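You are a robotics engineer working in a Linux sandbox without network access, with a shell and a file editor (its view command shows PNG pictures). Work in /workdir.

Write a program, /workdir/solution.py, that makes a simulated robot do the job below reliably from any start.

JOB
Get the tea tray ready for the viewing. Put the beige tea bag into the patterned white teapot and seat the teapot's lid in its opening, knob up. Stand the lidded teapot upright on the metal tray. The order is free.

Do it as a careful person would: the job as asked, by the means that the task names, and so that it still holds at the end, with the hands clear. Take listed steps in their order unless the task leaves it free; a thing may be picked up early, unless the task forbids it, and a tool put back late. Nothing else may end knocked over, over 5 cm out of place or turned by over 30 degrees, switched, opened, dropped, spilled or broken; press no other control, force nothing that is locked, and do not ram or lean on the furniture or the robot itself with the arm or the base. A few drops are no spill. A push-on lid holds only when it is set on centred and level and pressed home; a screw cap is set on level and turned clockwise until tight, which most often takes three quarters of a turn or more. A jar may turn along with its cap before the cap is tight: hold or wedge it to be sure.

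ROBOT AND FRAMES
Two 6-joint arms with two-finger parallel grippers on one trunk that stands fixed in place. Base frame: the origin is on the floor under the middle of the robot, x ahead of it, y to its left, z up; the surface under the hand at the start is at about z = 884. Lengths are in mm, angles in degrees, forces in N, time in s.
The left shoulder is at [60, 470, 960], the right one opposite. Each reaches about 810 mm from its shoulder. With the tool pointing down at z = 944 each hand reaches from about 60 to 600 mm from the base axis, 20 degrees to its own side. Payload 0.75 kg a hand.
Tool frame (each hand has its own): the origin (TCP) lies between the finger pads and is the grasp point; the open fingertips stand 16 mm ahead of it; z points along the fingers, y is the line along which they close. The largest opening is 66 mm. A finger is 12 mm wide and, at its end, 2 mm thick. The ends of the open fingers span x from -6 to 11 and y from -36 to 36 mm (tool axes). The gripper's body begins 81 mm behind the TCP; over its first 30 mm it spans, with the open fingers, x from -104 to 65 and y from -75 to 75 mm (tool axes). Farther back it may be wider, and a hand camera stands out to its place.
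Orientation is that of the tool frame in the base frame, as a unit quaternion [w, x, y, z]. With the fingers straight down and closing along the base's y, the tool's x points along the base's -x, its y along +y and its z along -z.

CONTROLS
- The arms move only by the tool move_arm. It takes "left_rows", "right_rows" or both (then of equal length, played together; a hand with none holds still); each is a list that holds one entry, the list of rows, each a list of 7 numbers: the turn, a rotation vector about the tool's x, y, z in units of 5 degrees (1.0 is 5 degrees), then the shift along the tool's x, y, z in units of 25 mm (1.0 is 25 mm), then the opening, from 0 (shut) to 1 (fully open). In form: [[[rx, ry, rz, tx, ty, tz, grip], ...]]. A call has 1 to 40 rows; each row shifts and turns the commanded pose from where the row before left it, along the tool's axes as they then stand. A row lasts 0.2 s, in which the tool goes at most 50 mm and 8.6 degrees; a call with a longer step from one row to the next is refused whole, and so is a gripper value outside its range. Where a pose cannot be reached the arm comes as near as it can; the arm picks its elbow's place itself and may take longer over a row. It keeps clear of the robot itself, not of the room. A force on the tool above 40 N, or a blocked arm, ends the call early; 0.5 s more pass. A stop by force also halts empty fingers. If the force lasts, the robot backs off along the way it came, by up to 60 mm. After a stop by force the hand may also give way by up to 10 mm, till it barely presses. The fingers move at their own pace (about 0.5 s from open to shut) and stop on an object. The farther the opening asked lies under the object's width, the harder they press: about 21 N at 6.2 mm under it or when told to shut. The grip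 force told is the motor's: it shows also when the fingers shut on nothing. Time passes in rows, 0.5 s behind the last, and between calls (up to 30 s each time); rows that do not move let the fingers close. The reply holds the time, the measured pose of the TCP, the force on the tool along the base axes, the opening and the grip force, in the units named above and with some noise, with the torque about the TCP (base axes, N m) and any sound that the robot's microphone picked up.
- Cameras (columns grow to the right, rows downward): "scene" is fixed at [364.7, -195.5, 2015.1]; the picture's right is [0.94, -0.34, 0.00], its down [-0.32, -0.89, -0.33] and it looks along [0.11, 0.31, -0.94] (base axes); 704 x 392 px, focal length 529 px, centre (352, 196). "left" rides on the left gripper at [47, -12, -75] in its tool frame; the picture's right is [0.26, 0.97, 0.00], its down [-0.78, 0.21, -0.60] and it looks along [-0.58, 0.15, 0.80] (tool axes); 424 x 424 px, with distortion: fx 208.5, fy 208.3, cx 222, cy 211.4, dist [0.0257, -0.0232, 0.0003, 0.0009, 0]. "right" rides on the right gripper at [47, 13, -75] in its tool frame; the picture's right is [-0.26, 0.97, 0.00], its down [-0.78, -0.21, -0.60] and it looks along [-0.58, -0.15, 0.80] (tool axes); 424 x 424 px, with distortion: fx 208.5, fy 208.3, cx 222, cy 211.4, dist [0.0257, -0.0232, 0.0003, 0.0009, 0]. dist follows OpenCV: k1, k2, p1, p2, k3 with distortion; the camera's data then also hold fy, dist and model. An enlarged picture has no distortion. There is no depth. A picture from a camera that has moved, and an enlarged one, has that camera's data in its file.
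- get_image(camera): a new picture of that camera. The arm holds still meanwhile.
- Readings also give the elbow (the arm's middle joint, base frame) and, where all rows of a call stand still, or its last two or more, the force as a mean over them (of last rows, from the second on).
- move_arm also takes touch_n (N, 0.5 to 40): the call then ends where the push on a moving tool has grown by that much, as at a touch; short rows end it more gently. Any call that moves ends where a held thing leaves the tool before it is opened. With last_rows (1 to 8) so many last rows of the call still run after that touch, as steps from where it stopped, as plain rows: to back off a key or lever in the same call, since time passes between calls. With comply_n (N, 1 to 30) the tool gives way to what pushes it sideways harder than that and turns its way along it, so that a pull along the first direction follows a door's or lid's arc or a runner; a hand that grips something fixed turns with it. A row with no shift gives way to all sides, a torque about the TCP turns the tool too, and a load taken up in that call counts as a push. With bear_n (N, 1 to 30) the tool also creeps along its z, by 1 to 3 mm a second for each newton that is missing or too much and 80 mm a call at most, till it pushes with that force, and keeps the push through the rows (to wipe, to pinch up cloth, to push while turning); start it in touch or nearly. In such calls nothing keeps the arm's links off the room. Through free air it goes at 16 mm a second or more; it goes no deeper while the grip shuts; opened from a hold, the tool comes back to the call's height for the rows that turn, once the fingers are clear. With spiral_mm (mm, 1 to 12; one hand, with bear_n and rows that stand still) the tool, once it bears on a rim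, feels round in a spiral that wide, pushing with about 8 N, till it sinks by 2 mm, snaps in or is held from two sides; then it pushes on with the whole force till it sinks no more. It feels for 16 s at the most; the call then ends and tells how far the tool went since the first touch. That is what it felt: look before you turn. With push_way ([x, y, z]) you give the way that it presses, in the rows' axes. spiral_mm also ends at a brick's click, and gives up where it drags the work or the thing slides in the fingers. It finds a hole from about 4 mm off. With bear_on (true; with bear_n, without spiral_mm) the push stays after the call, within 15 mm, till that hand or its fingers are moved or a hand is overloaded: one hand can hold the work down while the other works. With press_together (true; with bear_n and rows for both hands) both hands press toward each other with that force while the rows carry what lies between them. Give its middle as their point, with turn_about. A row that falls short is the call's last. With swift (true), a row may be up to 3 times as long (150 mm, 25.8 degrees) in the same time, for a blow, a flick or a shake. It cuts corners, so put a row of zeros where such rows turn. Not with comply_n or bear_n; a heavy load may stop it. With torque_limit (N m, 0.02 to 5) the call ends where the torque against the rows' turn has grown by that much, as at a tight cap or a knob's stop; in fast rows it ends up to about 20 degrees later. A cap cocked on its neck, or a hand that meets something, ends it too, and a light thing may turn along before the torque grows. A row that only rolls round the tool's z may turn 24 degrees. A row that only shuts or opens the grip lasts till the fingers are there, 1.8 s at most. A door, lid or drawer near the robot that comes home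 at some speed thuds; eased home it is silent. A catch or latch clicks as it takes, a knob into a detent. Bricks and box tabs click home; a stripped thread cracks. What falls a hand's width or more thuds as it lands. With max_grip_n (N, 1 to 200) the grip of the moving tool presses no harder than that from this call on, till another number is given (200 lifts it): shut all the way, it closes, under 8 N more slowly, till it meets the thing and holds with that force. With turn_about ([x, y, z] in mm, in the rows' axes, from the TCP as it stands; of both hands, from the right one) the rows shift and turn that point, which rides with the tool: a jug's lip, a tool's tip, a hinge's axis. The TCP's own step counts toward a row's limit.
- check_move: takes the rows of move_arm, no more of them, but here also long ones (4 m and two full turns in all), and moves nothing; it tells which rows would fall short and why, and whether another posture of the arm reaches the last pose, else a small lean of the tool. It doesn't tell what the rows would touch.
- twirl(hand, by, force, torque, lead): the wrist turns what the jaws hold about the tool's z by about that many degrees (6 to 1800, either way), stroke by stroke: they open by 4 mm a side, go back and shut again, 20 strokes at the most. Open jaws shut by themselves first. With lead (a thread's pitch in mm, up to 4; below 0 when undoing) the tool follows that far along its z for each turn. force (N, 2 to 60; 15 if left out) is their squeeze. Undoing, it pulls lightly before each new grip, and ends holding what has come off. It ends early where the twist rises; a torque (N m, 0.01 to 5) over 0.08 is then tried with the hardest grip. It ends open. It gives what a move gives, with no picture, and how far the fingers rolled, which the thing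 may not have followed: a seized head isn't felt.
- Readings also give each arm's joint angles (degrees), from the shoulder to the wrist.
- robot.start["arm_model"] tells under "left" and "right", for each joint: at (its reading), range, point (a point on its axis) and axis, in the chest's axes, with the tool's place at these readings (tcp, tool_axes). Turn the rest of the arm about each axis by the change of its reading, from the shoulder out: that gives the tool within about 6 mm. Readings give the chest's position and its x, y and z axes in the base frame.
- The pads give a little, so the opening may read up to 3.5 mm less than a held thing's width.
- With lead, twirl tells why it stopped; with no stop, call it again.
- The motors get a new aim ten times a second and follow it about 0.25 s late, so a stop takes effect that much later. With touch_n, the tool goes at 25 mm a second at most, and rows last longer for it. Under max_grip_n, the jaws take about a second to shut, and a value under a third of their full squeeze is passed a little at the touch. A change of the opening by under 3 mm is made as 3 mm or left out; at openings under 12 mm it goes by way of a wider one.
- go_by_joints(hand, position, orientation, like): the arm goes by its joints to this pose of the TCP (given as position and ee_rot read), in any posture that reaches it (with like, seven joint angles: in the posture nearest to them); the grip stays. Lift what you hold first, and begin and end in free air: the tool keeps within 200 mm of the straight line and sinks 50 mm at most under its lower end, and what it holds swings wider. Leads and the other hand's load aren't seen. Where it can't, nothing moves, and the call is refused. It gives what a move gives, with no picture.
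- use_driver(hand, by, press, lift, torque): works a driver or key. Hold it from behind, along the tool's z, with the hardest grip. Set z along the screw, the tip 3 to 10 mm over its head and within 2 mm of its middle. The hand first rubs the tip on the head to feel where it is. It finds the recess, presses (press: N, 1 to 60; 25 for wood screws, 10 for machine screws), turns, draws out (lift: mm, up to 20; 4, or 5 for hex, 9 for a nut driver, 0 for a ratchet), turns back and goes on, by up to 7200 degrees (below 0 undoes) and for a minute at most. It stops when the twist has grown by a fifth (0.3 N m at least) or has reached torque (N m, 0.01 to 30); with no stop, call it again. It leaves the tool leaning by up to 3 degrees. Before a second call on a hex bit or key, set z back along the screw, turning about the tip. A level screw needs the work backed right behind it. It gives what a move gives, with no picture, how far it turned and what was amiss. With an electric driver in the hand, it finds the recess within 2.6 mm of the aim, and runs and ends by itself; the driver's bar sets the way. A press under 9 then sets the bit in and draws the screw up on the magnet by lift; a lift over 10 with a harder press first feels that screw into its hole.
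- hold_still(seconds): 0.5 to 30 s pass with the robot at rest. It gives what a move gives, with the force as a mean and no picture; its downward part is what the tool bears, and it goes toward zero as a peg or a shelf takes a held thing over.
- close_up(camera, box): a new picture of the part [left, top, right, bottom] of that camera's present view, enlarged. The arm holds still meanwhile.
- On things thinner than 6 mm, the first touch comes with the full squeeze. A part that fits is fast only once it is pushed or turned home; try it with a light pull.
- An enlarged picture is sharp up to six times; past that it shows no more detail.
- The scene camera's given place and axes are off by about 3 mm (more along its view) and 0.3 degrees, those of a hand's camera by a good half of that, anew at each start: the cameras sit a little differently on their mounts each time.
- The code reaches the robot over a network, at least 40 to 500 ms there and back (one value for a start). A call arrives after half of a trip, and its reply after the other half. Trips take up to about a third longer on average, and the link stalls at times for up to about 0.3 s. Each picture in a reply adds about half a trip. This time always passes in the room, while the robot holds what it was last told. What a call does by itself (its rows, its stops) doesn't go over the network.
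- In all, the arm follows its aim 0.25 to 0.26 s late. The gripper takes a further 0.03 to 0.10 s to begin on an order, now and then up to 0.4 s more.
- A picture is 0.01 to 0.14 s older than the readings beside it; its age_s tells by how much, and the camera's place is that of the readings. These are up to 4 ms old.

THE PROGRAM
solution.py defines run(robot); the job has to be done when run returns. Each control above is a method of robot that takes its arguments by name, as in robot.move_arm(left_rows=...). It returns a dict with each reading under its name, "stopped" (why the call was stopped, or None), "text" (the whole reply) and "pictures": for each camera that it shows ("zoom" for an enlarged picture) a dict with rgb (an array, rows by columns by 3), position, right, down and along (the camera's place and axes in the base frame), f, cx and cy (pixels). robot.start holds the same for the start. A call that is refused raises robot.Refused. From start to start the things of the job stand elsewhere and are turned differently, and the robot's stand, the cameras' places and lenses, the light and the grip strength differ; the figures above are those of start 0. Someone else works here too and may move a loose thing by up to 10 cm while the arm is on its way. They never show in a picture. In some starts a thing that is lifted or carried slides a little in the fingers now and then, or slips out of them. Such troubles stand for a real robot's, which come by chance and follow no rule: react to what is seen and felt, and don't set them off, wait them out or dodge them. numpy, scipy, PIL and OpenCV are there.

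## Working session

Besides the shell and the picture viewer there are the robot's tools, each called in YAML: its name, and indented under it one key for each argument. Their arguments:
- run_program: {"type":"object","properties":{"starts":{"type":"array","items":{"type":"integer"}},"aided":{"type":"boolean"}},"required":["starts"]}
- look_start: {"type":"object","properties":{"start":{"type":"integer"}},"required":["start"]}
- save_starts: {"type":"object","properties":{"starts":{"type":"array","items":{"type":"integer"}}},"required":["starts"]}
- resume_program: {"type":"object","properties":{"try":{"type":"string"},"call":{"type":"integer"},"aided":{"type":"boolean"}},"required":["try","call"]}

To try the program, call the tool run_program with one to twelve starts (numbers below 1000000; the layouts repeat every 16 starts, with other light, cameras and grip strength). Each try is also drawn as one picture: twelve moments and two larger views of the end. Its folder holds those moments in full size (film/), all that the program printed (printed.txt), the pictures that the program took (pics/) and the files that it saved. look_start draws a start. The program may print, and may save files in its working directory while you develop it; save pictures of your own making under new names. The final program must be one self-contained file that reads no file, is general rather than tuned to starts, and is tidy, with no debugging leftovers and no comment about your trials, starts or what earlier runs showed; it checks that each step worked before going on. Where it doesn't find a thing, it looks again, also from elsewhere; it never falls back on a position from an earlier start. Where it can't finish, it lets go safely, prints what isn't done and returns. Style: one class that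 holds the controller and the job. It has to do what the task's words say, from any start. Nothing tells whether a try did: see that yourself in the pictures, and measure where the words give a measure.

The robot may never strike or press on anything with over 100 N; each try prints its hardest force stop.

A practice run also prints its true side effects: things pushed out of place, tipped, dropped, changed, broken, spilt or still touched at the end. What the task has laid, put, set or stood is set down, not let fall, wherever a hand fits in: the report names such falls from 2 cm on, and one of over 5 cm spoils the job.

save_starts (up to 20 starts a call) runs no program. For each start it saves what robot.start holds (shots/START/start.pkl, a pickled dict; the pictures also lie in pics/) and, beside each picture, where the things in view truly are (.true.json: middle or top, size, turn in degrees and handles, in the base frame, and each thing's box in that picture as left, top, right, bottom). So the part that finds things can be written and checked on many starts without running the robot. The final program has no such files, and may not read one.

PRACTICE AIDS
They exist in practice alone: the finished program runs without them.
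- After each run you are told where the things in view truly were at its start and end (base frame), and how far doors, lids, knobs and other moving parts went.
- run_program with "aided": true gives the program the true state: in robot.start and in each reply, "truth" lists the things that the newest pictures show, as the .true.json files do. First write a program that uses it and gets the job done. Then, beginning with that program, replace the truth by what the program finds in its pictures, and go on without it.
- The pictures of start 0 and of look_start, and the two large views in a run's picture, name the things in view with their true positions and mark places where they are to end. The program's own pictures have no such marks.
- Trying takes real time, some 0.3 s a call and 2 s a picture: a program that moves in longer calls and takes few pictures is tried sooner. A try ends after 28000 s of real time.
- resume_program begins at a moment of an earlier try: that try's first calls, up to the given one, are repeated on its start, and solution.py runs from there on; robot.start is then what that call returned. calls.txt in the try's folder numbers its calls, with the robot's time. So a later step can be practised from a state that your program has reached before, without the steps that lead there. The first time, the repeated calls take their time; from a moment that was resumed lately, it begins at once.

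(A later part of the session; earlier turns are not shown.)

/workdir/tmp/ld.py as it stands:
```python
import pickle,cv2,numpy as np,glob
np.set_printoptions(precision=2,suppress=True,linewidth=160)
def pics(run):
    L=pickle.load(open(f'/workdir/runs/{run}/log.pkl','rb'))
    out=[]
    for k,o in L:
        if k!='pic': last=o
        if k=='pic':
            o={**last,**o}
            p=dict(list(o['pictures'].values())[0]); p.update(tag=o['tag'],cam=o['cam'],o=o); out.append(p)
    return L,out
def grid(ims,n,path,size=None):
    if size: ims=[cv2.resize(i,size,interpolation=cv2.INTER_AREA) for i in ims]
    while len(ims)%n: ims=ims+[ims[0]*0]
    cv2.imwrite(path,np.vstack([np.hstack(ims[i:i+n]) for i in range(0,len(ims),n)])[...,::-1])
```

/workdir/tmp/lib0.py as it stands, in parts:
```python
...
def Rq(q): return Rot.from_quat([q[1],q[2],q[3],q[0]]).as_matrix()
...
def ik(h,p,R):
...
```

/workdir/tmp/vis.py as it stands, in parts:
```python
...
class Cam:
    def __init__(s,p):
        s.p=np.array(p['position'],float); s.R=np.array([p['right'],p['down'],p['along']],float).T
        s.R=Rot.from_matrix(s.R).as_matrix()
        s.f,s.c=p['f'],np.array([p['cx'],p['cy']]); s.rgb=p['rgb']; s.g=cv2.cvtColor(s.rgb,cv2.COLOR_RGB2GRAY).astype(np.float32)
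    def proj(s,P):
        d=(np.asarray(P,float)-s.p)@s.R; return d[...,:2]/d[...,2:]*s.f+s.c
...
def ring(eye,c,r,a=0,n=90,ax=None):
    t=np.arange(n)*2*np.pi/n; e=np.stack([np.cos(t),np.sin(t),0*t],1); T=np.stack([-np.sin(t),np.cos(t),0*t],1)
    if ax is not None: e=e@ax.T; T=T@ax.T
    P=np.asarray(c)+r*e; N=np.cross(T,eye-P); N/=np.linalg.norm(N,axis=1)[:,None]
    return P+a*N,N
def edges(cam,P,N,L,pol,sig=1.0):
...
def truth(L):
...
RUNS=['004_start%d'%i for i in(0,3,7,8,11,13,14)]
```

View /workdir/tmp/a.png

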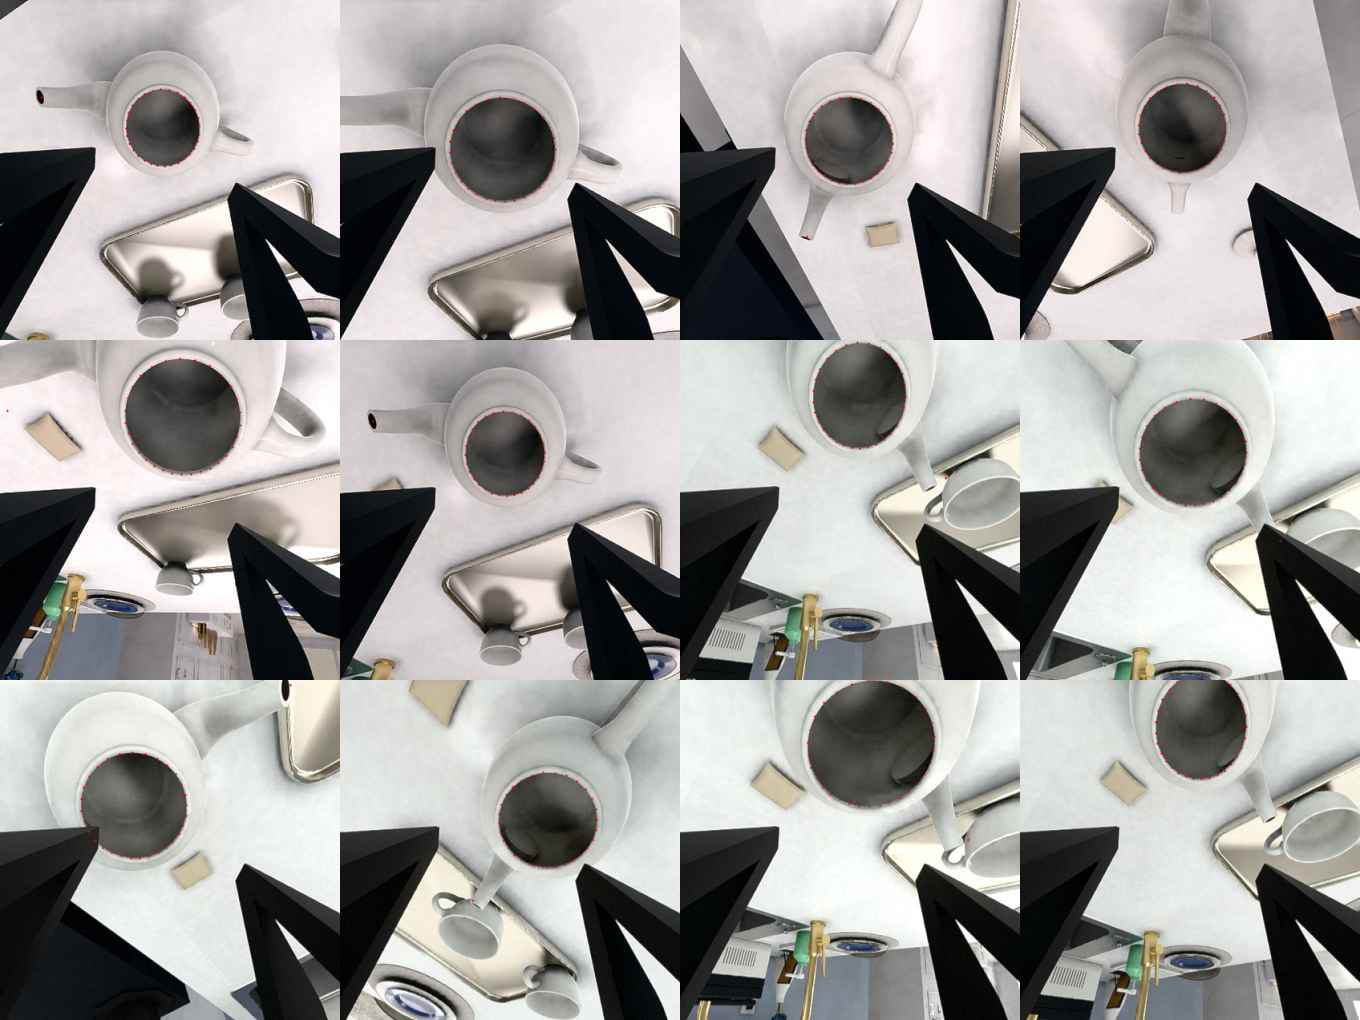

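```bash
cd /workdir/tmp; cat >> vis.py <<'E'
def fit_open(cam,c0,span=20):
    best=None
    for dx in range(-span,span+1,3):
        for dy in range(-span,span+1,3):
            c=c0+[dx,dy,0]
            a=cam.proj(ring(cam.p,c,28,0,30)[0]).astype(np.float32);b=cam.proj(ring(cam.p,c,35,0,30)[0]).astype(np.float32)
            s=np.mean(np.minimum(cv2.remap(cam.g,b[None,:,0],b[None,:,1],1)-cv2.remap(cam.g,a[None,:,0],a[None,:,1],1),50))
            if best is None or s>best[0]: best=(s,c)
    x=np.r_[best[1],0,0]
    mod=lambda x:ring(cam.p,x[:3],33.05,-2,120,Rot.from_rotvec([x[3],x[4],0],degrees=True).as_matrix())
    for Lw in(10,5,3,3):
        e,n,w=edges(cam,*mod(x),Lw,1)
        m=(w>3)&(e>3).all(1)&(e<420).all(1)
        f=lambda x:np.r_[((cam.proj(mod(x)[0])-e)*n).sum(1)[m],x[3:]*.02]
        r=least_squares(f,x,loss='cauchy',f_scale=.3);x=r.x
    return x[:3],Rot.from_rotvec([x[3],x[4],0],degrees=True)
def plane(cam,c,A,u,r0,r1,z0,z1,res=.2):
    a,b=np.meshgrid(np.arange(r0,r1,res),np.arange(z1,z0,-res))
    P=c+A.apply((a[...,None]*u+b[...,None]*np.array([0,0,1.])).reshape(-1,3)).reshape(a.shape+(3,))
    uv=cam.proj(P).astype(np.float32); im=cv2.remap(cam.rgb,uv[...,0],uv[...,1],cv2.INTER_CUBIC)
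    for r in range(int(np.ceil(r0/10))*10,r1,10):
        x=int((r-r0)/res); im[::3,x]=(255,0,0); cv2.putText(im,str(r),(x+1,12),0,.4,(0,0,255))
    for z in range(int(np.ceil(z0/10))*10+10,z1,10):
        y=int((z1-z)/res); im[y,::3]=(255,0,0); cv2.putText(im,str(z),(1,y-2),0,.4,(0,0,255))
    return im
E
cat > m3.py <<'E'
from vis import *
ims=[]
for run,k in (('004_start0',4),('004_start7',4),('004_start8',4)):
    L,P=pics(run);T=truth(L)
    t=T['teapot'];y=np.radians(t['yaw']);u=np.array([np.cos(y),np.sin(y),0]);c0=np.array([*t['centre'][:2],978])+2.8*u
    cam=Cam([p for p in P if p['tag']=='pot' and p['cam']=='left'][k]); c,A=fit_open(cam,c0)
    if run=='004_start0': ims.append(plane(cam,c-A.apply([0,0,93]),A,u,0,120,0,110))
L,P=pics('003_start0'); T=truth(L)
cam=Cam(P[1]); t=T['teapot'];y=np.radians(t['yaw']);u=np.array([np.cos(y),np.sin(y),0]);c0=np.array([*t['centre'][:2],885])+2.8*u
A=Rot.from_rotvec([1.2,2.7,0],degrees=True).inv(); tcp=np.array(P[1]['o']['left_position'])
c=tcp+A.apply(c0-tcp-[4.5,3.3,-2])
ims.append(plane(cam,c,A,u,-60,60,0,110))
cam=Cam(P[3]); tcp=np.array(P[3]['o']['left_position']); c=tcp+A.apply(np.array([464,381,885])-tcp-[4.5,3.3,-2])
d=c-cam.p; u=np.cross(d,[0,0,1]); u/=np.linalg.norm(u)
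ims.append(cv2.resize(plane(cam,c,A,u,-45,45,-20,45,.15),(600,550)))
grid(ims,3,'a.png')
E
python3 m3.py
```

```text
(no output)
```

View /workdir/tmp/a.png

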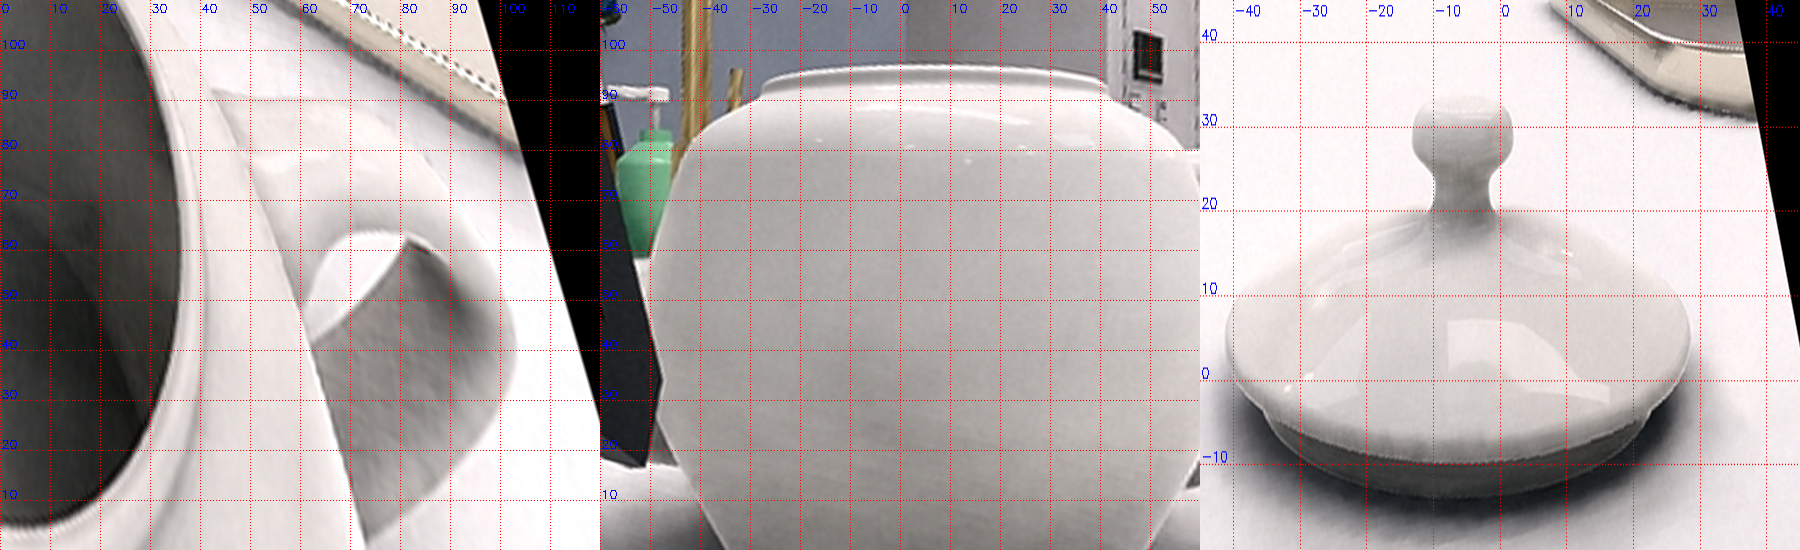

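```bash
cd /workdir/tmp; cat > m4.py <<'E'
from ld import *
from lib0 import ik,Rq
import sys
for run in ['003_start0']+['004_start%d'%i for i in(0,3,7,8,11,13,14)]:
    L,P=pics(run); last={}; D={}
    for k,o in L:
        if k=='start':
            for h in('left','right'): last[h]=np.delete(o[h+'_joint angles'],2)
        if k!='move': continue
        h,p,R=o['cmd']; qc=ik(h,p,R); q=np.delete(o[h+'_joint angles'],2)
        if qc is None: continue
        D.setdefault(h,[]).append(np.r_[qc-q,q-last[h],q-ik(h,o[h+'_position'],Rq(o[h+'_ee_rot']))]); last[h]=q
    for h in D:
        A=np.array(D[h]); s=''
        for j in range(6):
            up=A[A[:,6+j]>.3,j];dn=A[A[:,6+j]<-.3,j]
            s+=' | %5.2f %5.2f'%(np.median(up) if len(up) else np.nan,np.median(dn) if len(dn) else np.nan)
        print(run[4:],h[0],s,'ikerr',np.median(A[:,12:],0))
E
python3 m4.py
```

```text
start0 l  |  0.18 -0.21 |  0.44 -1.22 |  0.61 -0.43 | -1.56 -0.10 | -0.02 -0.50 |  0.08 -0.32 ikerr [ 0.   0.1 -0.1 -0.   0.  -0. ]
start0 l  |  0.52  0.40 | -0.29 -1.25 |  0.54  0.88 | -0.40  0.05 | -0.10 -0.43 | -0.00  0.40 ikerr [-0.   0.1 -0.1 -0.   0.  -0.1]
start0 r  | -0.01   nan | -0.62   nan |  0.82  0.39 |   nan  0.50 | -0.50 -0.48 |   nan   nan ikerr [ 0.   0.3 -0.4 -0.   0.3 -0. ]
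start3 l  |  0.21  0.75 |  0.64 -0.73 |  0.15  0.38 | -0.60  0.05 | -0.09 -0.38 |  0.00  0.60 ikerr [-0.   0.1 -0.   0.   0.  -0.1]
start3 r  |  0.23  0.59 |  0.86 -0.39 | -0.25 -0.92 | -0.65 -0.30 |  0.14  0.54 | -0.40 -0.10 ikerr [-0.   0.  -0.  -0.  -0.1 -0. ]
start7 l  |  1.13  0.70 |  0.47 -0.04 | -0.07 -0.85 | -1.10  0.10 |  0.42 -0.27 |  0.25  0.40 ikerr [ 0.   0.1 -0.1  0.   0.  -0. ]
start7 r  |  0.53  0.82 |  0.29  0.11 |  0.15 -0.05 | -0.60   nan |   nan -0.14 |  0.10  0.40 ikerr [-0.   0.1 -0.1 -0.  -0.  -0. ]
start8 l  |  0.18  0.27 |  0.25 -0.99 |  0.33 -0.24 | -0.40  0.25 |  0.07 -0.21 |  0.05  0.15 ikerr [-0.   0.1 -0.1  0.   0.  -0.1]
start8 r  | -0.10   nan | -0.56   nan |  1.14  0.37 |   nan  0.70 |   nan -0.50 |   nan  0.10 ikerr [ 0.   0.2 -0.2  0.   0.1 -0.1]
start11 l  |  0.66 -0.05 |  0.35 -0.99 |  0.75 -0.48 | -0.70 -0.40 |  0.07 -0.58 |  0.40  0.10 ikerr [ 0.   0.1 -0.1 -0.   0.  -0. ]
start11 r  | -0.10   nan | -0.96   nan |  1.04  1.57 |   nan  0.60 |   nan -0.80 | -0.20   nan ikerr [-0.1  0.1 -0.1  0.   0.1 -0. ]
start13 l  |  0.71  0.50 | -0.30 -1.04 |  0.74  1.05 | -0.85 -0.10 | -0.40 -0.35 |  0.30 -0.10 ikerr [-0.   0.1 -0.1 -0.   0.1 -0.1]
start13 r  | -0.17   nan | -0.54   nan |  0.57 -0.28 |   nan  0.80 |   nan -0.21 |   nan   nan ikerr [ 0.   0.1 -0.1 -0.   0.1 -0.1]
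start14 l  |  0.37  0.20 |  0.24 -0.59 |  0.26 -0.45 | -0.40  0.30 |  0.24 -0.26 | -0.10  0.00 ikerr [-0.   0.1 -0.1 -0.   0.  -0. ]
start14 r  | -0.07   nan | -1.29   nan |  0.67  3.22 |   nan  0.90 |   nan -1.16 |   nan   nan ikerr [-0.   0.2 -0.2 -0.   0.1 -0.1]
```

```bash
cd /workdir/tmp; cat > m5.py <<'E'
from ld import *
from lib0 import ik,Rq
L,P=pics('003_start0'); A=[]
for k,o in L:
    if k!='move': continue
    h,p,R=o['cmd']; A.append(np.r_[ik(h,p,R),np.delete(o[h+'_joint angles'],2)])
A=np.array(A)[5:]
im=np.full((900,1100,3),255,np.uint8)
for j in range(6):
    for col,v in(((0,0,255),A[:,j]-A[0,j]),((255,0,0),A[:,6+j]-A[0,j]),((0,150,0),A[:,j]-A[:,6+j])):
        pts=np.stack([np.arange(len(v))*20,75+150*j-v*22],1).astype(np.int32); cv2.polylines(im,[pts],False,col,1)
    im[75+150*j,::4]=0
    print(j,np.percentile(A[:,j]-A[:,6+j],[0,10,50,90,100]))
cv2.imwrite('a.png',im)
E
python3 m5.py
```

```text
0 [-0.3 -0.2  0.1  0.2  0.3]
1 [-1.5 -1.4 -0.1  0.3  0.8]
2 [-1.1 -0.5  0.1  0.7  0.8]
3 [-0.1 -0.1 -0.   0.   0. ]
4 [-0.6 -0.5 -0.2  0.   0.7]
5 [-0.4 -0.3  0.1  0.1  0.2]
```

```bash
cd /workdir/tmp; cat >> vis.py <<'E'
def samp(img,uv):
    uv=uv.astype(np.float32); sh=uv.shape[:-1]; uv=uv.reshape(-1,sh[-1],2)
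    return cv2.remap(img,uv[...,0],uv[...,1],1,borderMode=cv2.BORDER_REPLICATE).reshape(sh)
def seek(cam,c0,r,span,step,pol,clip=12):
    g=cv2.GaussianBlur(cam.g,(0,0),1.); t=np.arange(48)*np.pi/24; e=np.stack([np.cos(t),np.sin(t),0*t],1)
    d=np.arange(-span,span+.1,step); C=np.stack(np.meshgrid(d,d,[0]),-1).reshape(-1,3)+c0
    w=1.5*np.linalg.norm(c0-cam.p)/cam.f; w=max(w,step*.8)
    a=samp(g,cam.proj(C[:,None]+(r+w)*e))-samp(g,cam.proj(C[:,None]+(r-w)*e))
    a=np.abs(a) if pol==0 else a*pol
    s=np.clip(a,-clip,clip).mean(1); return C[s.argmax()],s.max()
def fit_ring(cam,c,r,a,pol,A0=None,prior=.02,Ls=(6,4,2,2),wmin=1):
    x=np.r_[c,0,0]; A0=A0 or Rot.identity()
    mod=lambda x:ring(cam.p,x[:3],r,a,120,(Rot.from_rotvec([x[3],x[4],0],degrees=True)*A0).as_matrix())
    for Lw in Ls:
        e,n,w=edges(cam,*mod(x),Lw,pol)
        m=(w>wmin)&(e>3).all(1)&(e<420).all(1)
        f=lambda x:np.r_[((cam.proj(mod(x)[0])-e)*n).sum(1)[m],x[3:]*prior]
        res=least_squares(f,x,loss='cauchy',f_scale=.3);x=res.x
    return x[:3],Rot.from_rotvec([x[3],x[4],0],degrees=True)*A0,np.mean(abs(res.fun[:-2])<.5)*m.mean(),cam.proj(mod(x)[0])
E
cat > m6.py <<'E'
from vis import *
ims=[]
for run in RUNS:
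    L,P=pics(run);T=truth(L)
    c0=np.array([*T['teapot lid']['centre'][:2],892.])
    print(run)
    for p in P:
        if p['tag']!='lid' or p['cam']=='scene': continue
        cam=Cam(p); tcp=np.array(p['o']['left_position'])
        c,s=seek(cam,c0,34.5,36,1.5,0)
        c,A,q,pts=fit_ring(cam,c,32.5,2,0)
        E=A.inv(); print('  q',np.round(p['o']['left_joint angles']),'%.1f %.2f'%(s,q),E.as_rotvec(degrees=True),c0+E.apply(tcp-c)-tcp)
        im=cam.rgb.copy()
        for q in pts[::6]: cv2.circle(im,tuple(np.round(q).astype(int)),1,(255,0,0),-1)
        ims.append(im[:260,70:330])
grid([i for k,i in enumerate(ims) if k%3!=2],7,'a.png',(220,220))
E
python3 m6.py
```

```text
004_start0
  q [12. 10.  0. 79.  0. 92.  0.] 11.0 0.85 [ 4.73 -0.32 -0.  ] [-4.41 -5.16  1.97]
  q [12. 13.  0. 94.  0. 73. -0.] 11.1 0.88 [ 2.07  1.42 -0.  ] [0.   2.28 1.57]
  q [12. 12.  0. 77.  0. 93. -0.] 10.8 0.88 [ 5.36 -0.42 -0.  ] [-4.56 -6.7   1.77]
004_start3
  q [43. -4.  0. 96.  0. 88.  0.] 11.0 0.83 [-1.17  1.16 -0.  ] [10.67  4.96 -3.11]
  q [ 43.   0.   0. 110.   0.  69.  -0.] 9.9 0.94 [ 2.3  -2.02 -0.  ] [ 1.34 -4.53 -3.49]
  q [43. -2.  0. 94.  0. 89. -0.] 10.7 0.85 [-0.63  3.88 -0.  ] [18.41  3.44 -3.38]
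004_start7
  q [ 21.  -8.   0. 100.   1.  88.  -0.] 11.4 0.93 [ 0.85  0.82 -0.  ] [4.99 2.62 2.18]
  q [ 21.  -4.   0. 115.   1.  68.  -0.] 11.4 0.94 [ 1.21 -0.64 -0.  ] [-0.4   0.75  0.23]
  q [ 21.  -7.   0. 100.   1.  88.  -1.] 11.3 0.94 [ 0.91  1.2  -0.  ] [5.54 2.   1.92]
004_start8
  q [ 24. -16.   0. 108.   0.  88.   0.] 10.5 0.74 [ 0.21  4.3  -0.  ] [  9.03 -12.48   1.39]
  q [ 25. -12.   0. 124.   0.  68.   0.] 11.2 0.85 [-2.37  0.33 -0.  ] [-1.95 -4.07  0.07]
  q [ 25. -15.   0. 107.   0.  89.   0.] 10.6 0.77 [ 1.3   4.68 -0.  ] [  9.82 -15.55   1.01]
004_start11
  q [-16. -19.   0. 110.   1.  88.  -0.] 12.0 1.00 [ 2.38  0.4  -0.  ] [ 3.85 -2.57 -0.16]
  q [-16. -14.   0. 126.   1.  68.  -0.] 10.3 0.84 [ 0.83  0.6  -0.  ] [ 3.55  0.72 -2.  ]
  q [-16. -18.   0. 110.   1.  89.  -0.] 11.7 0.99 [ 2.74  0.24 -0.  ] [ 3.28 -2.97 -0.22]
004_start13
  q [ 8.  1.  0. 91.  1. 88. -0.] 11.5 0.89 [-3.66  2.87 -0.  ] [ 3.5  -0.52  5.66]
  q [  8.   5.   0. 105.   1.  70.  -0.] 11.4 0.91 [-2.99  0.9  -0.  ] [-2.49 -0.59  3.47]
  q [ 8.  3.  0. 89.  1. 90. -0.] 11.3 0.93 [-3.25  3.   -0.  ] [ 3.88 -1.48  5.21]
004_start14
  q [  3. -15.   0. 107.   1.  87.  -0.] 11.4 0.94 [ 4.64  0.55 -0.  ] [4.3  8.32 0.13]
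  q [  3. -11.   0. 123.   1.  68.  -0.] 10.3 0.92 [ 5.44 -0.36 -0.  ] [ 1.51  4.62 -1.89]
  q [  3. -14.   0. 106.   1.  88.  -0.] 11.8 1.00 [ 5.09  0.75 -0.  ] [4.94 6.77 0.33]
```

View /workdir/tmp/a.png

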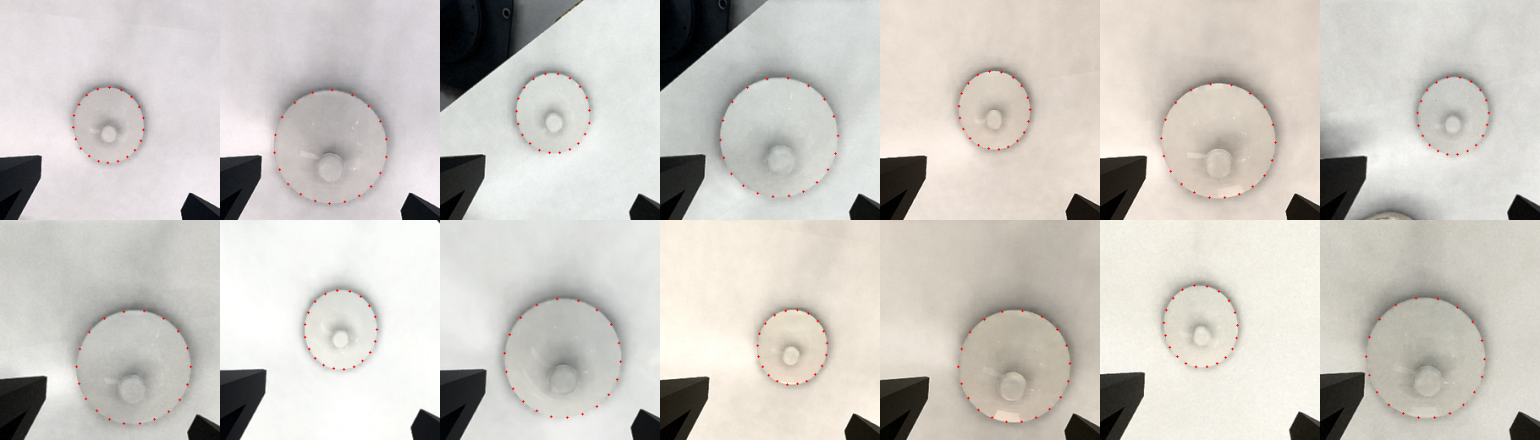

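```bash
cd /workdir/tmp; cat > m7.py <<'E'
from vis import *
from lib0 import ik,Rq
import os
def fk(q,s=-1):
    a=np.radians(q); Y=lambda t:Rot.from_rotvec([0,t,0]); Z=lambda t:Rot.from_rotvec([0,0,t])
    R1=Z(s*a[0]); R3=R1*Y(a[1]+a[2]); R=(R3*Z(s*a[3])*Y(a[4])*Z(s*a[5])).as_matrix()
    E=(R1*Y(a[1]+np.radians(11.31))).apply([0,0,305.94]); W=E+R3.apply([0,0,300.])
    return np.array([60,-470*s,960])+W+200*R[:,2],R,E,W
if not os.path.exists('obs.pkl'):
  OB={}
  for run in RUNS:
    L,P=pics(run);T=truth(L); ob=[]
    t=T['teapot'];y=np.radians(t['yaw']);u=np.array([np.cos(y),np.sin(y),0]);cp=np.array([*t['centre'][:2],978])+2.8*u
    cl=np.array([*T['teapot lid']['centre'][:2],892.])
    for p in P:
        if p['cam']!='left' or p['tag'] not in('pot','lid'): continue
        cam=Cam(p); tcp=np.array(p['o']['left_position']); R=Rq(p['o']['left_ee_rot'])
        if p['tag']=='pot': c,A=fit_open(cam,cp); w=cp
        else:
            c,s=seek(cam,cl,34.5,36,1.5,0); c,A,q,pts=fit_ring(cam,c,32.5,2,0); w=cl
        ob.append((p['tag'],ik('left',tcp,R),R.T@(c-tcp),R.T@A.apply([0,0,1]),w))
    OB[run]=ob
  pickle.dump(OB,open('obs.pkl','wb'))
OB=pickle.load(open('obs.pkl','rb'))
def pose(q,x):
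    p,R,E,W=fk(q); rE=np.hypot(*E[:2])*np.sign(q[1]+11.31)/300; rW=np.sin(np.radians(q[1]+q[2]))
    q=q+x[:6]; q[1]+=x[15]*(rE+.4*rW); q[2]+=x[16]*rW
    p,R,_,_=fk(q); return p+R@x[9:12]+x[12:15],R@Rot.from_rotvec(x[6:9],degrees=True).as_matrix()
sig=np.array([3]*6+[1.5,1.5,1e-3]+[3]*3+[3]*3+[.5,.5])
for run,ob in OB.items():
    def f(x):
        r=[]
        for tag,q,c,n,w in ob:
            p,R=pose(q,x); r+=list((p+R@c-w)/1.)+list(np.degrees((R@n)[:2])/(.5 if tag=='pot' else 3))
        return np.r_[r,x/sig]
    r=least_squares(f,np.zeros(17)); print(run,np.round(r.x,1))
    print('    rms',np.sqrt((r.fun[:-17].reshape(-1,5)**2).mean(0)),'max',abs(r.fun[:-17].reshape(-1,5)).max(0))
E
python3 m7.py
```

```text
004_start0 [-0.7  2.  -1.4  0.4  1.8  2.6 -0.5 -0.2 -0.   1.1  2.2 -3.3 -0.  -1.2  4.1 -0.3  0. ]
    rms [0.3 0.8 0.5 1.3 1.6] max [0.5 1.3 0.7 2.2 2.8]
004_start3 [ 1.4 -0.2  0.2 -2.7 -0.1 -2.9 -0.1 -1.   0.  -0.1  0.1  3.6 -0.1 -3.9  1.4  0.3 -0.1]
    rms [0.5 0.4 0.7 1.4 1.2] max [0.8 0.7 1.3 2.3 2. ]
004_start7 [-0.1 -0.6 -0.6 -1.2 -1.2 -1.4 -0.6 -0.5  0.   2.1 -0.6  2.  -9.8 -0.6 -1.5  0.6  0. ]
    rms [0.7 0.3 0.7 1.1 0.8] max [1.1 0.6 1.  1.8 1.2]
004_start8 [-1.8  0.6 -0.9  3.2 -0.7 -0.4 -0.5 -0.3  0.   1.1 -0.6  1.  -7.4  1.6 -0.7 -0.1 -0.1]
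    rms [0.4 0.4 0.9 1.4 1.6] max [0.7 0.6 1.5 2.4 2.6]
004_start11 [-0.4 -0.2  0.1 -0.4 -0.6  4.6 -0.6 -0.  -0.  -2.6 -0.6  1.8 -0.8 -1.9 -0.6  0.2  0.1]
    rms [0.3 0.4 1.5 1.5 1.5] max [0.6 0.7 2.6 2.4 2.8]
004_start13 [-0.8 -0.6  0.   2.7  0.7 -0.8  0.4 -0.7  0.   2.5  0.4 -1.5  0.6  1.5 -0.   0.3 -0.2]
    rms [0.3 0.3 0.7 1.2 1.5] max [0.6 0.7 1.4 2.3 2.7]
004_start14 [ 2.4 -0.7 -0.5 -6.7  0.1 -2.5  0.6 -1.4  0.   0.5  0.8  2.5 -3.9 -6.5 -4.   1.1  0. ]
    rms [0.6 0.7 1.1 2.  1.9] max [0.9 1.3 1.7 2.9 4.6]
```

```bash
cd /workdir/tmp; cat > m8.py <<'E'
from vis import *
from lib0 import ik,Rq
for s in range(0,16,3):
    d=pickle.load(open(f'../shots/{s}/start.pkl','rb'))
    for h in('left','right'):
        p=d['pictures'][h];R=Rq(d[h+'_ee_rot']);print(s,h,R.T@(p['position']-d[h+'_position']),R.T@p['along'],R.T@p['right'],p['f'],p['cx'],p['cy'])
ims=[]
for run in RUNS[:4]:
  L,P=pics(run)
  for h,tag in(('left','lid'),('right','bag')):
    p=[p for p in P if p['cam']==h and p['tag']==tag][1]; cam=Cam(p); R=Rq(p['o'][h+'_ee_rot']); t=np.array(p['o'][h+'_position'])
    for sy in(-1,1):
        a,b=np.meshgrid(np.arange(-25,25,.15),np.arange(-20,25,.15))
        uv=cam.proj(t+np.stack([a,0*a+33*sy,b],-1)@R.T).astype(np.float32); im=cv2.remap(cam.rgb,uv[...,0],uv[...,1],2)
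        im=(255*(im/255.)**.5).astype(np.uint8)
        for x in(-20,-10,0,10,20): im[::4,int((x+25)/.15)]=(255,0,0)
        for z in(-10,0,10,16): im[int((z+20)/.15),::4]=(255,0,0)
        ims.append(im)
grid(ims,4,'a.png',(280,250))
E
python3 m8.py
```

```text
0 left [ 47.4 -11.1 -75.7] [-0.6  0.2  0.8] [ 0.3  1.  -0. ] 208.5 222.0 211.4
0 right [ 48.2  13.3 -76.3] [-0.6 -0.2  0.8] [-0.3  1.   0. ] 208.5 222.0 211.4
3 left [ 46.4 -11.3 -75.8] [-0.6  0.2  0.8] [ 0.3  1.  -0. ] 208.5 222.0 211.4
3 right [ 47.8  13.6 -76.2] [-0.6 -0.2  0.8] [-0.3  1.   0. ] 208.5 222.0 211.4
6 left [ 46.9 -11.5 -75.6] [-0.6  0.2  0.8] [0.3 1.  0. ] 208.5 222.0 211.4
6 right [ 47.6  13.3 -75.8] [-0.6 -0.2  0.8] [-0.3  1.  -0. ] 208.5 222.0 211.4
9 left [ 47.6 -14.3 -75.5] [-0.6  0.2  0.8] [ 0.3  1.  -0. ] 208.5 222.0 211.4
9 right [ 46.1  11.6 -76.1] [-0.6 -0.2  0.8] [-0.3  1.  -0. ] 208.5 222.0 211.4
12 left [ 47.3 -13.4 -75.6] [-0.6  0.2  0.8] [0.3 1.  0. ] 208.5 222.0 211.4
12 right [ 46.5  11.9 -75.8] [-0.6 -0.2  0.8] [-0.3  1.   0. ] 208.5 222.0 211.4
15 left [ 46.6 -12.  -75.6] [-0.6  0.2  0.8] [ 0.3  1.  -0. ] 208.5 222.0 211.4
15 right [ 47.4  13.5 -75.9] [-0.6 -0.2  0.8] [-0.3  1.  -0. ] 208.5 222.0 211.4
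```

View /workdir/tmp/a.png

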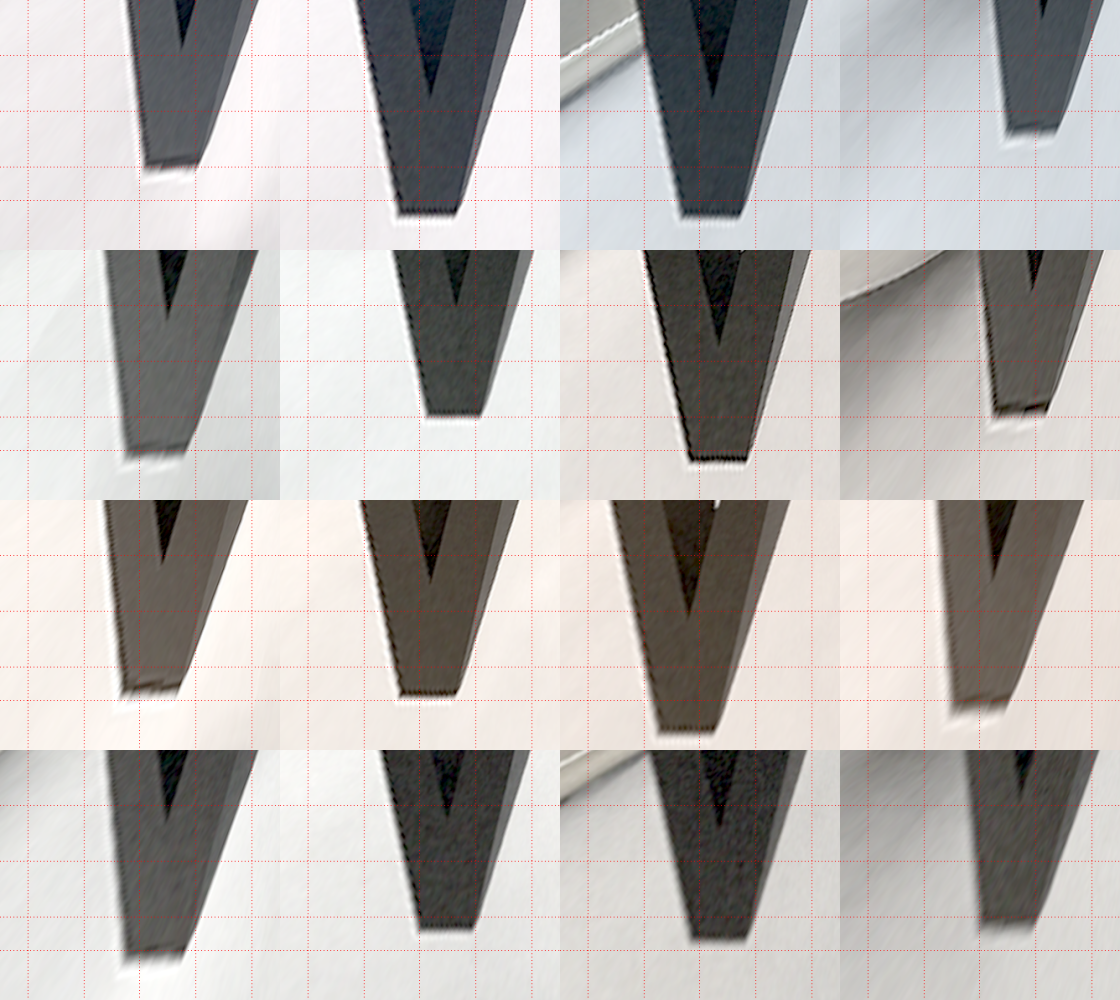

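```bash
cd /workdir/tmp; cat > m9.py <<'E'
from vis import *
from lib0 import ik,Rq
def model(g):
    P=[];N=[]
    for sy in(-1,1):
        for d in np.arange(2,26,2.): P.append([g[0]-g[1]*d,sy*g[2],g[3]-d]);N.append([-1,0,0])
        for x in np.arange(2,8.1,1): P.append([g[0]+x,sy*g[2],g[3]]);N.append([0,0,1])
    return np.array(P,float),np.array(N,float)
D=[]
g0=np.array([-5,.15,33,16.])
for run in RUNS:
  L,P=pics(run)
  for h,tag in(('left','lid'),('right','bag')):
    p=[p for p in P if p['cam']==h and p['tag']==tag][1]; cam=Cam(p); R=Rq(p['o'][h+'_ee_rot']); t=np.array(p['o'][h+'_position'])
    cam.p=R.T@(cam.p-t);cam.R=R.T@cam.R
    x=np.zeros(3); M,N=model(g0); T=np.where(N[:,:1]!=0,[[.15,0,1]],[[1,0,0]])
    for Lw in(14,8,3,3):
        n3=np.cross(T,M-x-cam.p); n3*=np.sign((n3*N).sum(1))[:,None]; n3/=np.linalg.norm(n3,axis=1)[:,None]
        e,n,w=edges(cam,M-x,n3,Lw,1)
        r=least_squares(lambda x:((cam.proj(M-x)-e)*n).sum(1),x,loss='cauchy',f_scale=.5);x=r.x
    print(run,h,x,np.round(np.abs(r.fun).mean(),2),'eye',cam.p+x); D.append((cam,e,n,x))
def f(z):
    return np.concatenate([((c.proj(model(z[:4])[0]-z[4+3*i:7+3*i])-e)*n).sum(1)/.3 for i,(c,e,n,x) in enumerate(D)]+[z[4:]/1.8])
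r=least_squares(f,np.r_[g0,np.concatenate([d[3] for d in D])],loss='soft_l1');print(np.round(r.x[:4],3).tolist(),np.abs(r.fun).mean()*.3);print(r.x[4:].reshape(-1,3)[::2])
E
python3 m9.py
```

```text
004_start0 left [-2.5  1.6  0.2] 0.44 eye [ 45.3  -9.8 -75.5]
004_start0 right [-3.9 -2.7  2.3] 0.59 eye [ 43.2  11.  -74. ]
004_start3 left [-4.7 -0.9  4. ] 0.52 eye [ 43.1 -12.  -71.7]
004_start3 right [-4.  -1.6  0.7] 0.63 eye [ 42.6  12.4 -75.3]
004_start7 left [-1.2  0.3  1. ] 0.53 eye [ 44.9 -11.6 -74.8]
004_start7 right [ 2.  -0.9 -4.5] 0.53 eye [ 48.1  12.4 -80.7]
004_start8 left [-3.5 -0.5  2.4] 0.66 eye [ 44.3 -12.1 -73.2]
004_start8 right [-3.4 -0.8  2.8] 0.69 eye [ 44.2  12.3 -73.4]
004_start11 left [-6.7 -0.9  3.1] 0.53 eye [ 41.1 -12.2 -72.5]
004_start11 right [-5.2 -2.7  0.6] 0.56 eye [ 42.7  10.7 -75.3]
004_start13 left [-0.5  1.3 -1.3] 0.6 eye [ 46.  -12.2 -76.9]
004_start13 right [-2.4  1.2  2. ] 0.55 eye [ 44.   12.9 -74.1]
004_start14 left [-3.9  0.4  3.6] 0.49 eye [ 42.3 -11.6 -72.1]
004_start14 right [-2.4 -1.9  0.2] 0.6 eye [ 44.1  11.2 -76.2]
[-7.574, 0.189, 37.162, 26.071] 0.5002048081810049
[[ 0.9  0.3 -1.3]
 [-1.5 -2.5  2.9]
 [ 2.1 -1.2 -0.5]
 [-0.3 -2.1  1. ]
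 [-3.8 -2.5  2. ]
 [ 2.9 -0.3 -3.2]
 [-0.9 -1.1  2.6]]
```

```bash
cd /workdir/tmp; sed -i "s/np.array(\[p\['cx'\],p\['cy'\]\])/np.array([p['cx'],p['cy']])-.5/" vis.py; python3 - <<'E'
s=open('m9.py').read()
s=s[:s.index('def f(z)')].replace('g0=np.array([-5,.15,33,16.])','g0=np.array([-1.1,.16,33,15.5])').replace("D.append((cam,e,n,x))","D.append((cam,e,n,x,r.fun))")
s+='''
for k in(0,1): print(np.mean([d[4] for d in D[k::2]],0).round(1).tolist()); print(np.std([d[4] for d in D[k::2]],0).round(1).tolist())
print(np.mean([d[3] for d in D],0))
'''
open('m9.py','w').write(s)
E
python3 m9.py
```

```text
004_start0 left [ 1.4  1.3 -0.1] 0.46 eye [ 49.2 -10.  -75.9]
004_start0 right [ 0.1 -2.9  1.8] 0.57 eye [ 47.2  10.9 -74.4]
004_start3 left [-0.7 -1.2  3.6] 0.54 eye [ 47.  -12.2 -72. ]
004_start3 right [ 0.1 -1.7  0.3] 0.6 eye [ 46.6  12.3 -75.7]
004_start7 left [2.8 0.1 0.7] 0.55 eye [ 48.8 -11.8 -75.2]
004_start7 right [ 6.1 -1.  -5. ] 0.51 eye [ 52.1  12.2 -81.2]
004_start8 left [ 0.4 -0.7  2. ] 0.67 eye [ 48.3 -12.3 -73.5]
004_start8 right [ 0.6 -0.9  2.4] 0.66 eye [ 48.3  12.2 -73.8]
004_start11 left [-2.7 -1.1  2.7] 0.55 eye [ 45.  -12.4 -72.9]
004_start11 right [-1.1 -2.9  0.2] 0.54 eye [ 46.8  10.5 -75.7]
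004_start13 left [ 3.4  1.1 -1.7] 0.62 eye [ 49.9 -12.4 -77.2]
004_start13 right [1.6 1.1 1.5] 0.52 eye [ 48.   12.7 -74.5]
004_start14 left [0.  0.2 3.2] 0.51 eye [ 46.2 -11.9 -72.4]
004_start14 right [ 1.7 -2.  -0.2] 0.58 eye [ 48.2  11.1 -76.6]
[-0.3, -0.2, -0.1, 0.1, 0.2, 0.4, 0.6, 0.7, 0.9, 1.1, 1.3, 1.5, -1.0, -1.0, -1.0, -1.0, -1.0, -0.9, -0.9, 0.6, 0.4, 0.3, 0.2, -0.0, -0.2, -0.3, -0.5, -0.7, -0.8, -1.0, -1.2, 0.1, 0.1, 0.1, 0.1, 0.1, 0.1, 0.1]
[0.1, 0.1, 0.1, 0.1, 0.1, 0.1, 0.1, 0.1, 0.0, 0.1, 0.1, 0.1, 0.4, 0.4, 0.3, 0.3, 0.4, 0.4, 0.4, 0.1, 0.1, 0.1, 0.1, 0.1, 0.1, 0.1, 0.1, 0.1, 0.2, 0.2, 0.2, 0.0, 0.0, 0.0, 0.0, 0.0, 0.0, 0.0]
[0.6, 0.4, 0.3, 0.2, 0.0, -0.1, -0.3, -0.5, -0.6, -0.8, -1.0, -1.2, 0.1, 0.1, 0.1, 0.1, 0.1, 0.1, 0.1, -0.4, -0.2, -0.1, 0.0, 0.2, 0.3, 0.5, 0.7, 0.9, 1.1, 1.2, 1.4, -1.2, -1.2, -1.1, -1.1, -1.1, -1.1, -1.1]
[0.1, 0.1, 0.1, 0.0, 0.0, 0.1, 0.1, 0.1, 0.1, 0.1, 0.1, 0.2, 0.0, 0.0, 0.0, 0.0, 0.0, 0.1, 0.0, 0.1, 0.1, 0.1, 0.1, 0.1, 0.1, 0.1, 0.1, 0.2, 0.2, 0.2, 0.2, 0.3, 0.3, 0.3, 0.3, 0.3, 0.3, 0.3]
[ 1.  -0.7  0.8]
```

```bash
cd /workdir/tmp; python3 - <<'E'
s=open('m9.py').read()
s=s.replace("sy*g[2],g[3]-d]","sy*(g[2]+g[4]*d),g[3]-d]").replace('g0=np.array([-1.1,.16,33,15.5])','g0=np.array([-1.1,.16,33,15.5,.06])')
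s+='''
def f(z):
    g=np.array([z[0],z[1],33,z[2],z[3]])
    return np.concatenate([((c.proj(model(g)[0]-z[4+3*i:7+3*i])-e)*n).sum(1)/.3 for i,(c,e,n,x,_) in enumerate(D)]+[z[4:]/1.8])
r=least_squares(f,np.r_[g0[[0,1,3,4]],np.concatenate([d[3] for d in D])],loss='soft_l1');print(np.round(r.x[:4],3).tolist(),np.abs(r.fun).mean()*.3);print(r.x[4:].reshape(-1,3)[::2])
'''
open('m9.py','w').write(s)
E
python3 m9.py | tail -13
```

```text
[1.3, 1.1, 1.0, 0.8, 0.6, 0.4, 0.2, -0.1, -0.3, -0.5, -0.7, -1.0, -0.1, -0.1, -0.1, -0.1, -0.1, -0.0, 0.0, 1.7, 1.4, 1.0, 0.6, 0.2, -0.3, -0.7, -1.2, -1.6, -2.1, -2.4, -2.6, 0.2, 0.0, 0.0, 0.0, 0.0, 0.0, 0.0]
[0.1, 0.1, 0.0, 0.1, 0.1, 0.1, 0.1, 0.1, 0.1, 0.1, 0.2, 0.2, 0.0, 0.1, 0.1, 0.1, 0.1, 0.1, 0.0, 0.2, 0.2, 0.2, 0.2, 0.2, 0.2, 0.2, 0.2, 0.2, 0.2, 0.1, 0.1, 0.0, 0.0, 0.0, 0.0, 0.0, 0.0, 0.0]
[1.2, 0.8, 0.4, 0.7, 0.3, -0.1, -0.6, -1.0, -1.5, -1.9, -2.2, -2.4, -0.1, -0.3, 0.0, 0.0, 0.3, -0.5, 0.4, 1.3, 1.2, 0.9, 0.8, 0.6, 0.4, 0.2, -0.0, -0.2, -0.5, -0.7, -0.9, -0.0, -0.2, -0.1, -0.1, -0.0, -0.0, -0.0]
[1.2, 1.1, 1.1, 0.5, 0.6, 0.6, 0.6, 0.6, 0.6, 0.5, 0.4, 0.3, 0.8, 0.8, 0.0, 0.0, 0.8, 1.2, 0.9, 0.1, 0.1, 0.1, 0.1, 0.1, 0.1, 0.1, 0.1, 0.1, 0.1, 0.1, 0.1, 0.0, 0.0, 0.0, 0.1, 0.1, 0.1, 0.1]
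[ 1.9 -0.6  1. ]
[-1.492, 0.331, 14.703, 0.085] 0.18069264503414795
[[ 0.9  1.1 -1.4]
 [-1.4 -1.4  2.2]
 [ 2.1 -0.2 -0.8]
 [-0.3 -1.   0.4]
 [-3.4 -1.3  1.4]
 [ 2.8  0.8 -3.2]
 [-0.6 -0.   2. ]]
```

```bash
cd /workdir/tmp; sed -i 's/g0=np.array(\[-1.1,.16,33,15.5,.06\])/g0=np.array([-1.5,.33,33,15.2,.085])/; s/\[\[.15,0,1\]\]/np.stack([0*M[:,0]+.33,-.085*np.sign(M[:,1]),0*M[:,0]+1],1)/' m9.py; python3 m9.py
```

```text
004_start0 left [ 0.9  1.2 -0.7] 0.06 eye [ 48.6 -10.2 -76.4]
004_start0 right [-0.5 -2.6  1. ] 0.11 eye [ 46.6  11.1 -75.2]
004_start3 left [-1.3 -1.4  3. ] 0.03 eye [ 46.4 -12.4 -72.7]
004_start3 right [-0.5 -1.5 -0.4] 0.11 eye [ 46.   12.5 -76.4]
004_start7 left [ 2.1 -0.1 -0. ] 0.07 eye [ 48.2 -12.1 -75.9]
004_start7 right [ 5.6 -0.8 -5.6] 0.08 eye [ 51.6  12.4 -81.9]
004_start8 left [-0.2 -1.   1.2] 0.17 eye [ 47.7 -12.6 -74.4]
004_start8 right [ 0.  -0.6  1.4] 0.18 eye [ 47.7  12.5 -74.7]
004_start11 left [-3.4 -1.3  2.2] 0.05 eye [ 44.4 -12.6 -73.4]
004_start11 right [-1.7 -2.7 -0.6] 0.11 eye [ 46.2  10.8 -76.5]
004_start13 left [ 2.8  0.9 -2.5] 0.14 eye [ 49.3 -12.7 -78.1]
004_start13 right [1.  1.2 1.1] 0.05 eye [ 47.5  12.9 -75. ]
004_start14 left [-0.5  0.   2.8] 0.06 eye [ 45.6 -12.  -72.9]
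004_start14 right [ 1.1 -1.8 -1. ] 0.15 eye [ 47.6  11.3 -77.4]
[-0.0, -0.0, 0.0, -0.0, 0.0, 0.0, 0.0, 0.1, 0.1, 0.1, 0.1, 0.1, -0.2, -0.1, -0.1, -0.1, -0.1, -0.0, 0.0, 0.1, 0.0, 0.0, 0.0, 0.0, -0.0, -0.0, -0.1, -0.1, -0.1, -0.1, -0.1, 0.0, 0.0, 0.0, 0.0, 0.1, 0.0, 0.0]
[0.0, 0.1, 0.0, 0.0, 0.1, 0.1, 0.1, 0.1, 0.1, 0.1, 0.1, 0.1, 0.1, 0.1, 0.1, 0.1, 0.1, 0.1, 0.1, 0.0, 0.0, 0.1, 0.0, 0.1, 0.0, 0.1, 0.1, 0.1, 0.1, 0.1, 0.1, 0.1, 0.1, 0.1, 0.1, 0.1, 0.1, 0.1]
[0.1, 0.1, 0.0, 0.0, 0.0, -0.0, -0.1, -0.1, -0.1, -0.1, -0.2, -0.2, 0.1, 0.1, 0.1, 0.1, 0.1, 0.1, 0.1, -0.0, 0.0, 0.0, 0.0, 0.0, 0.1, 0.1, 0.1, 0.1, 0.1, 0.2, 0.2, -0.3, -0.2, -0.2, -0.2, -0.1, -0.1, -0.1]
[0.0, 0.0, 0.0, 0.0, 0.0, 0.0, 0.0, 0.0, 0.1, 0.1, 0.1, 0.1, 0.1, 0.1, 0.1, 0.1, 0.1, 0.1, 0.1, 0.0, 0.0, 0.0, 0.1, 0.0, 0.1, 0.1, 0.0, 0.1, 0.1, 0.1, 0.1, 0.1, 0.1, 0.2, 0.1, 0.1, 0.1, 0.1]
[ 0.4 -0.7  0.1]
[-1.648, 0.359, 14.883, 0.097] 0.08212885485928792
[[ 0.7  1.2 -1. ]
 [-1.5 -1.4  2.6]
 [ 1.9 -0.2 -0.4]
 [-0.4 -1.   0.8]
 [-3.6 -1.3  1.8]
 [ 2.6  0.8 -2.9]
 [-0.8 -0.   2.4]]
```

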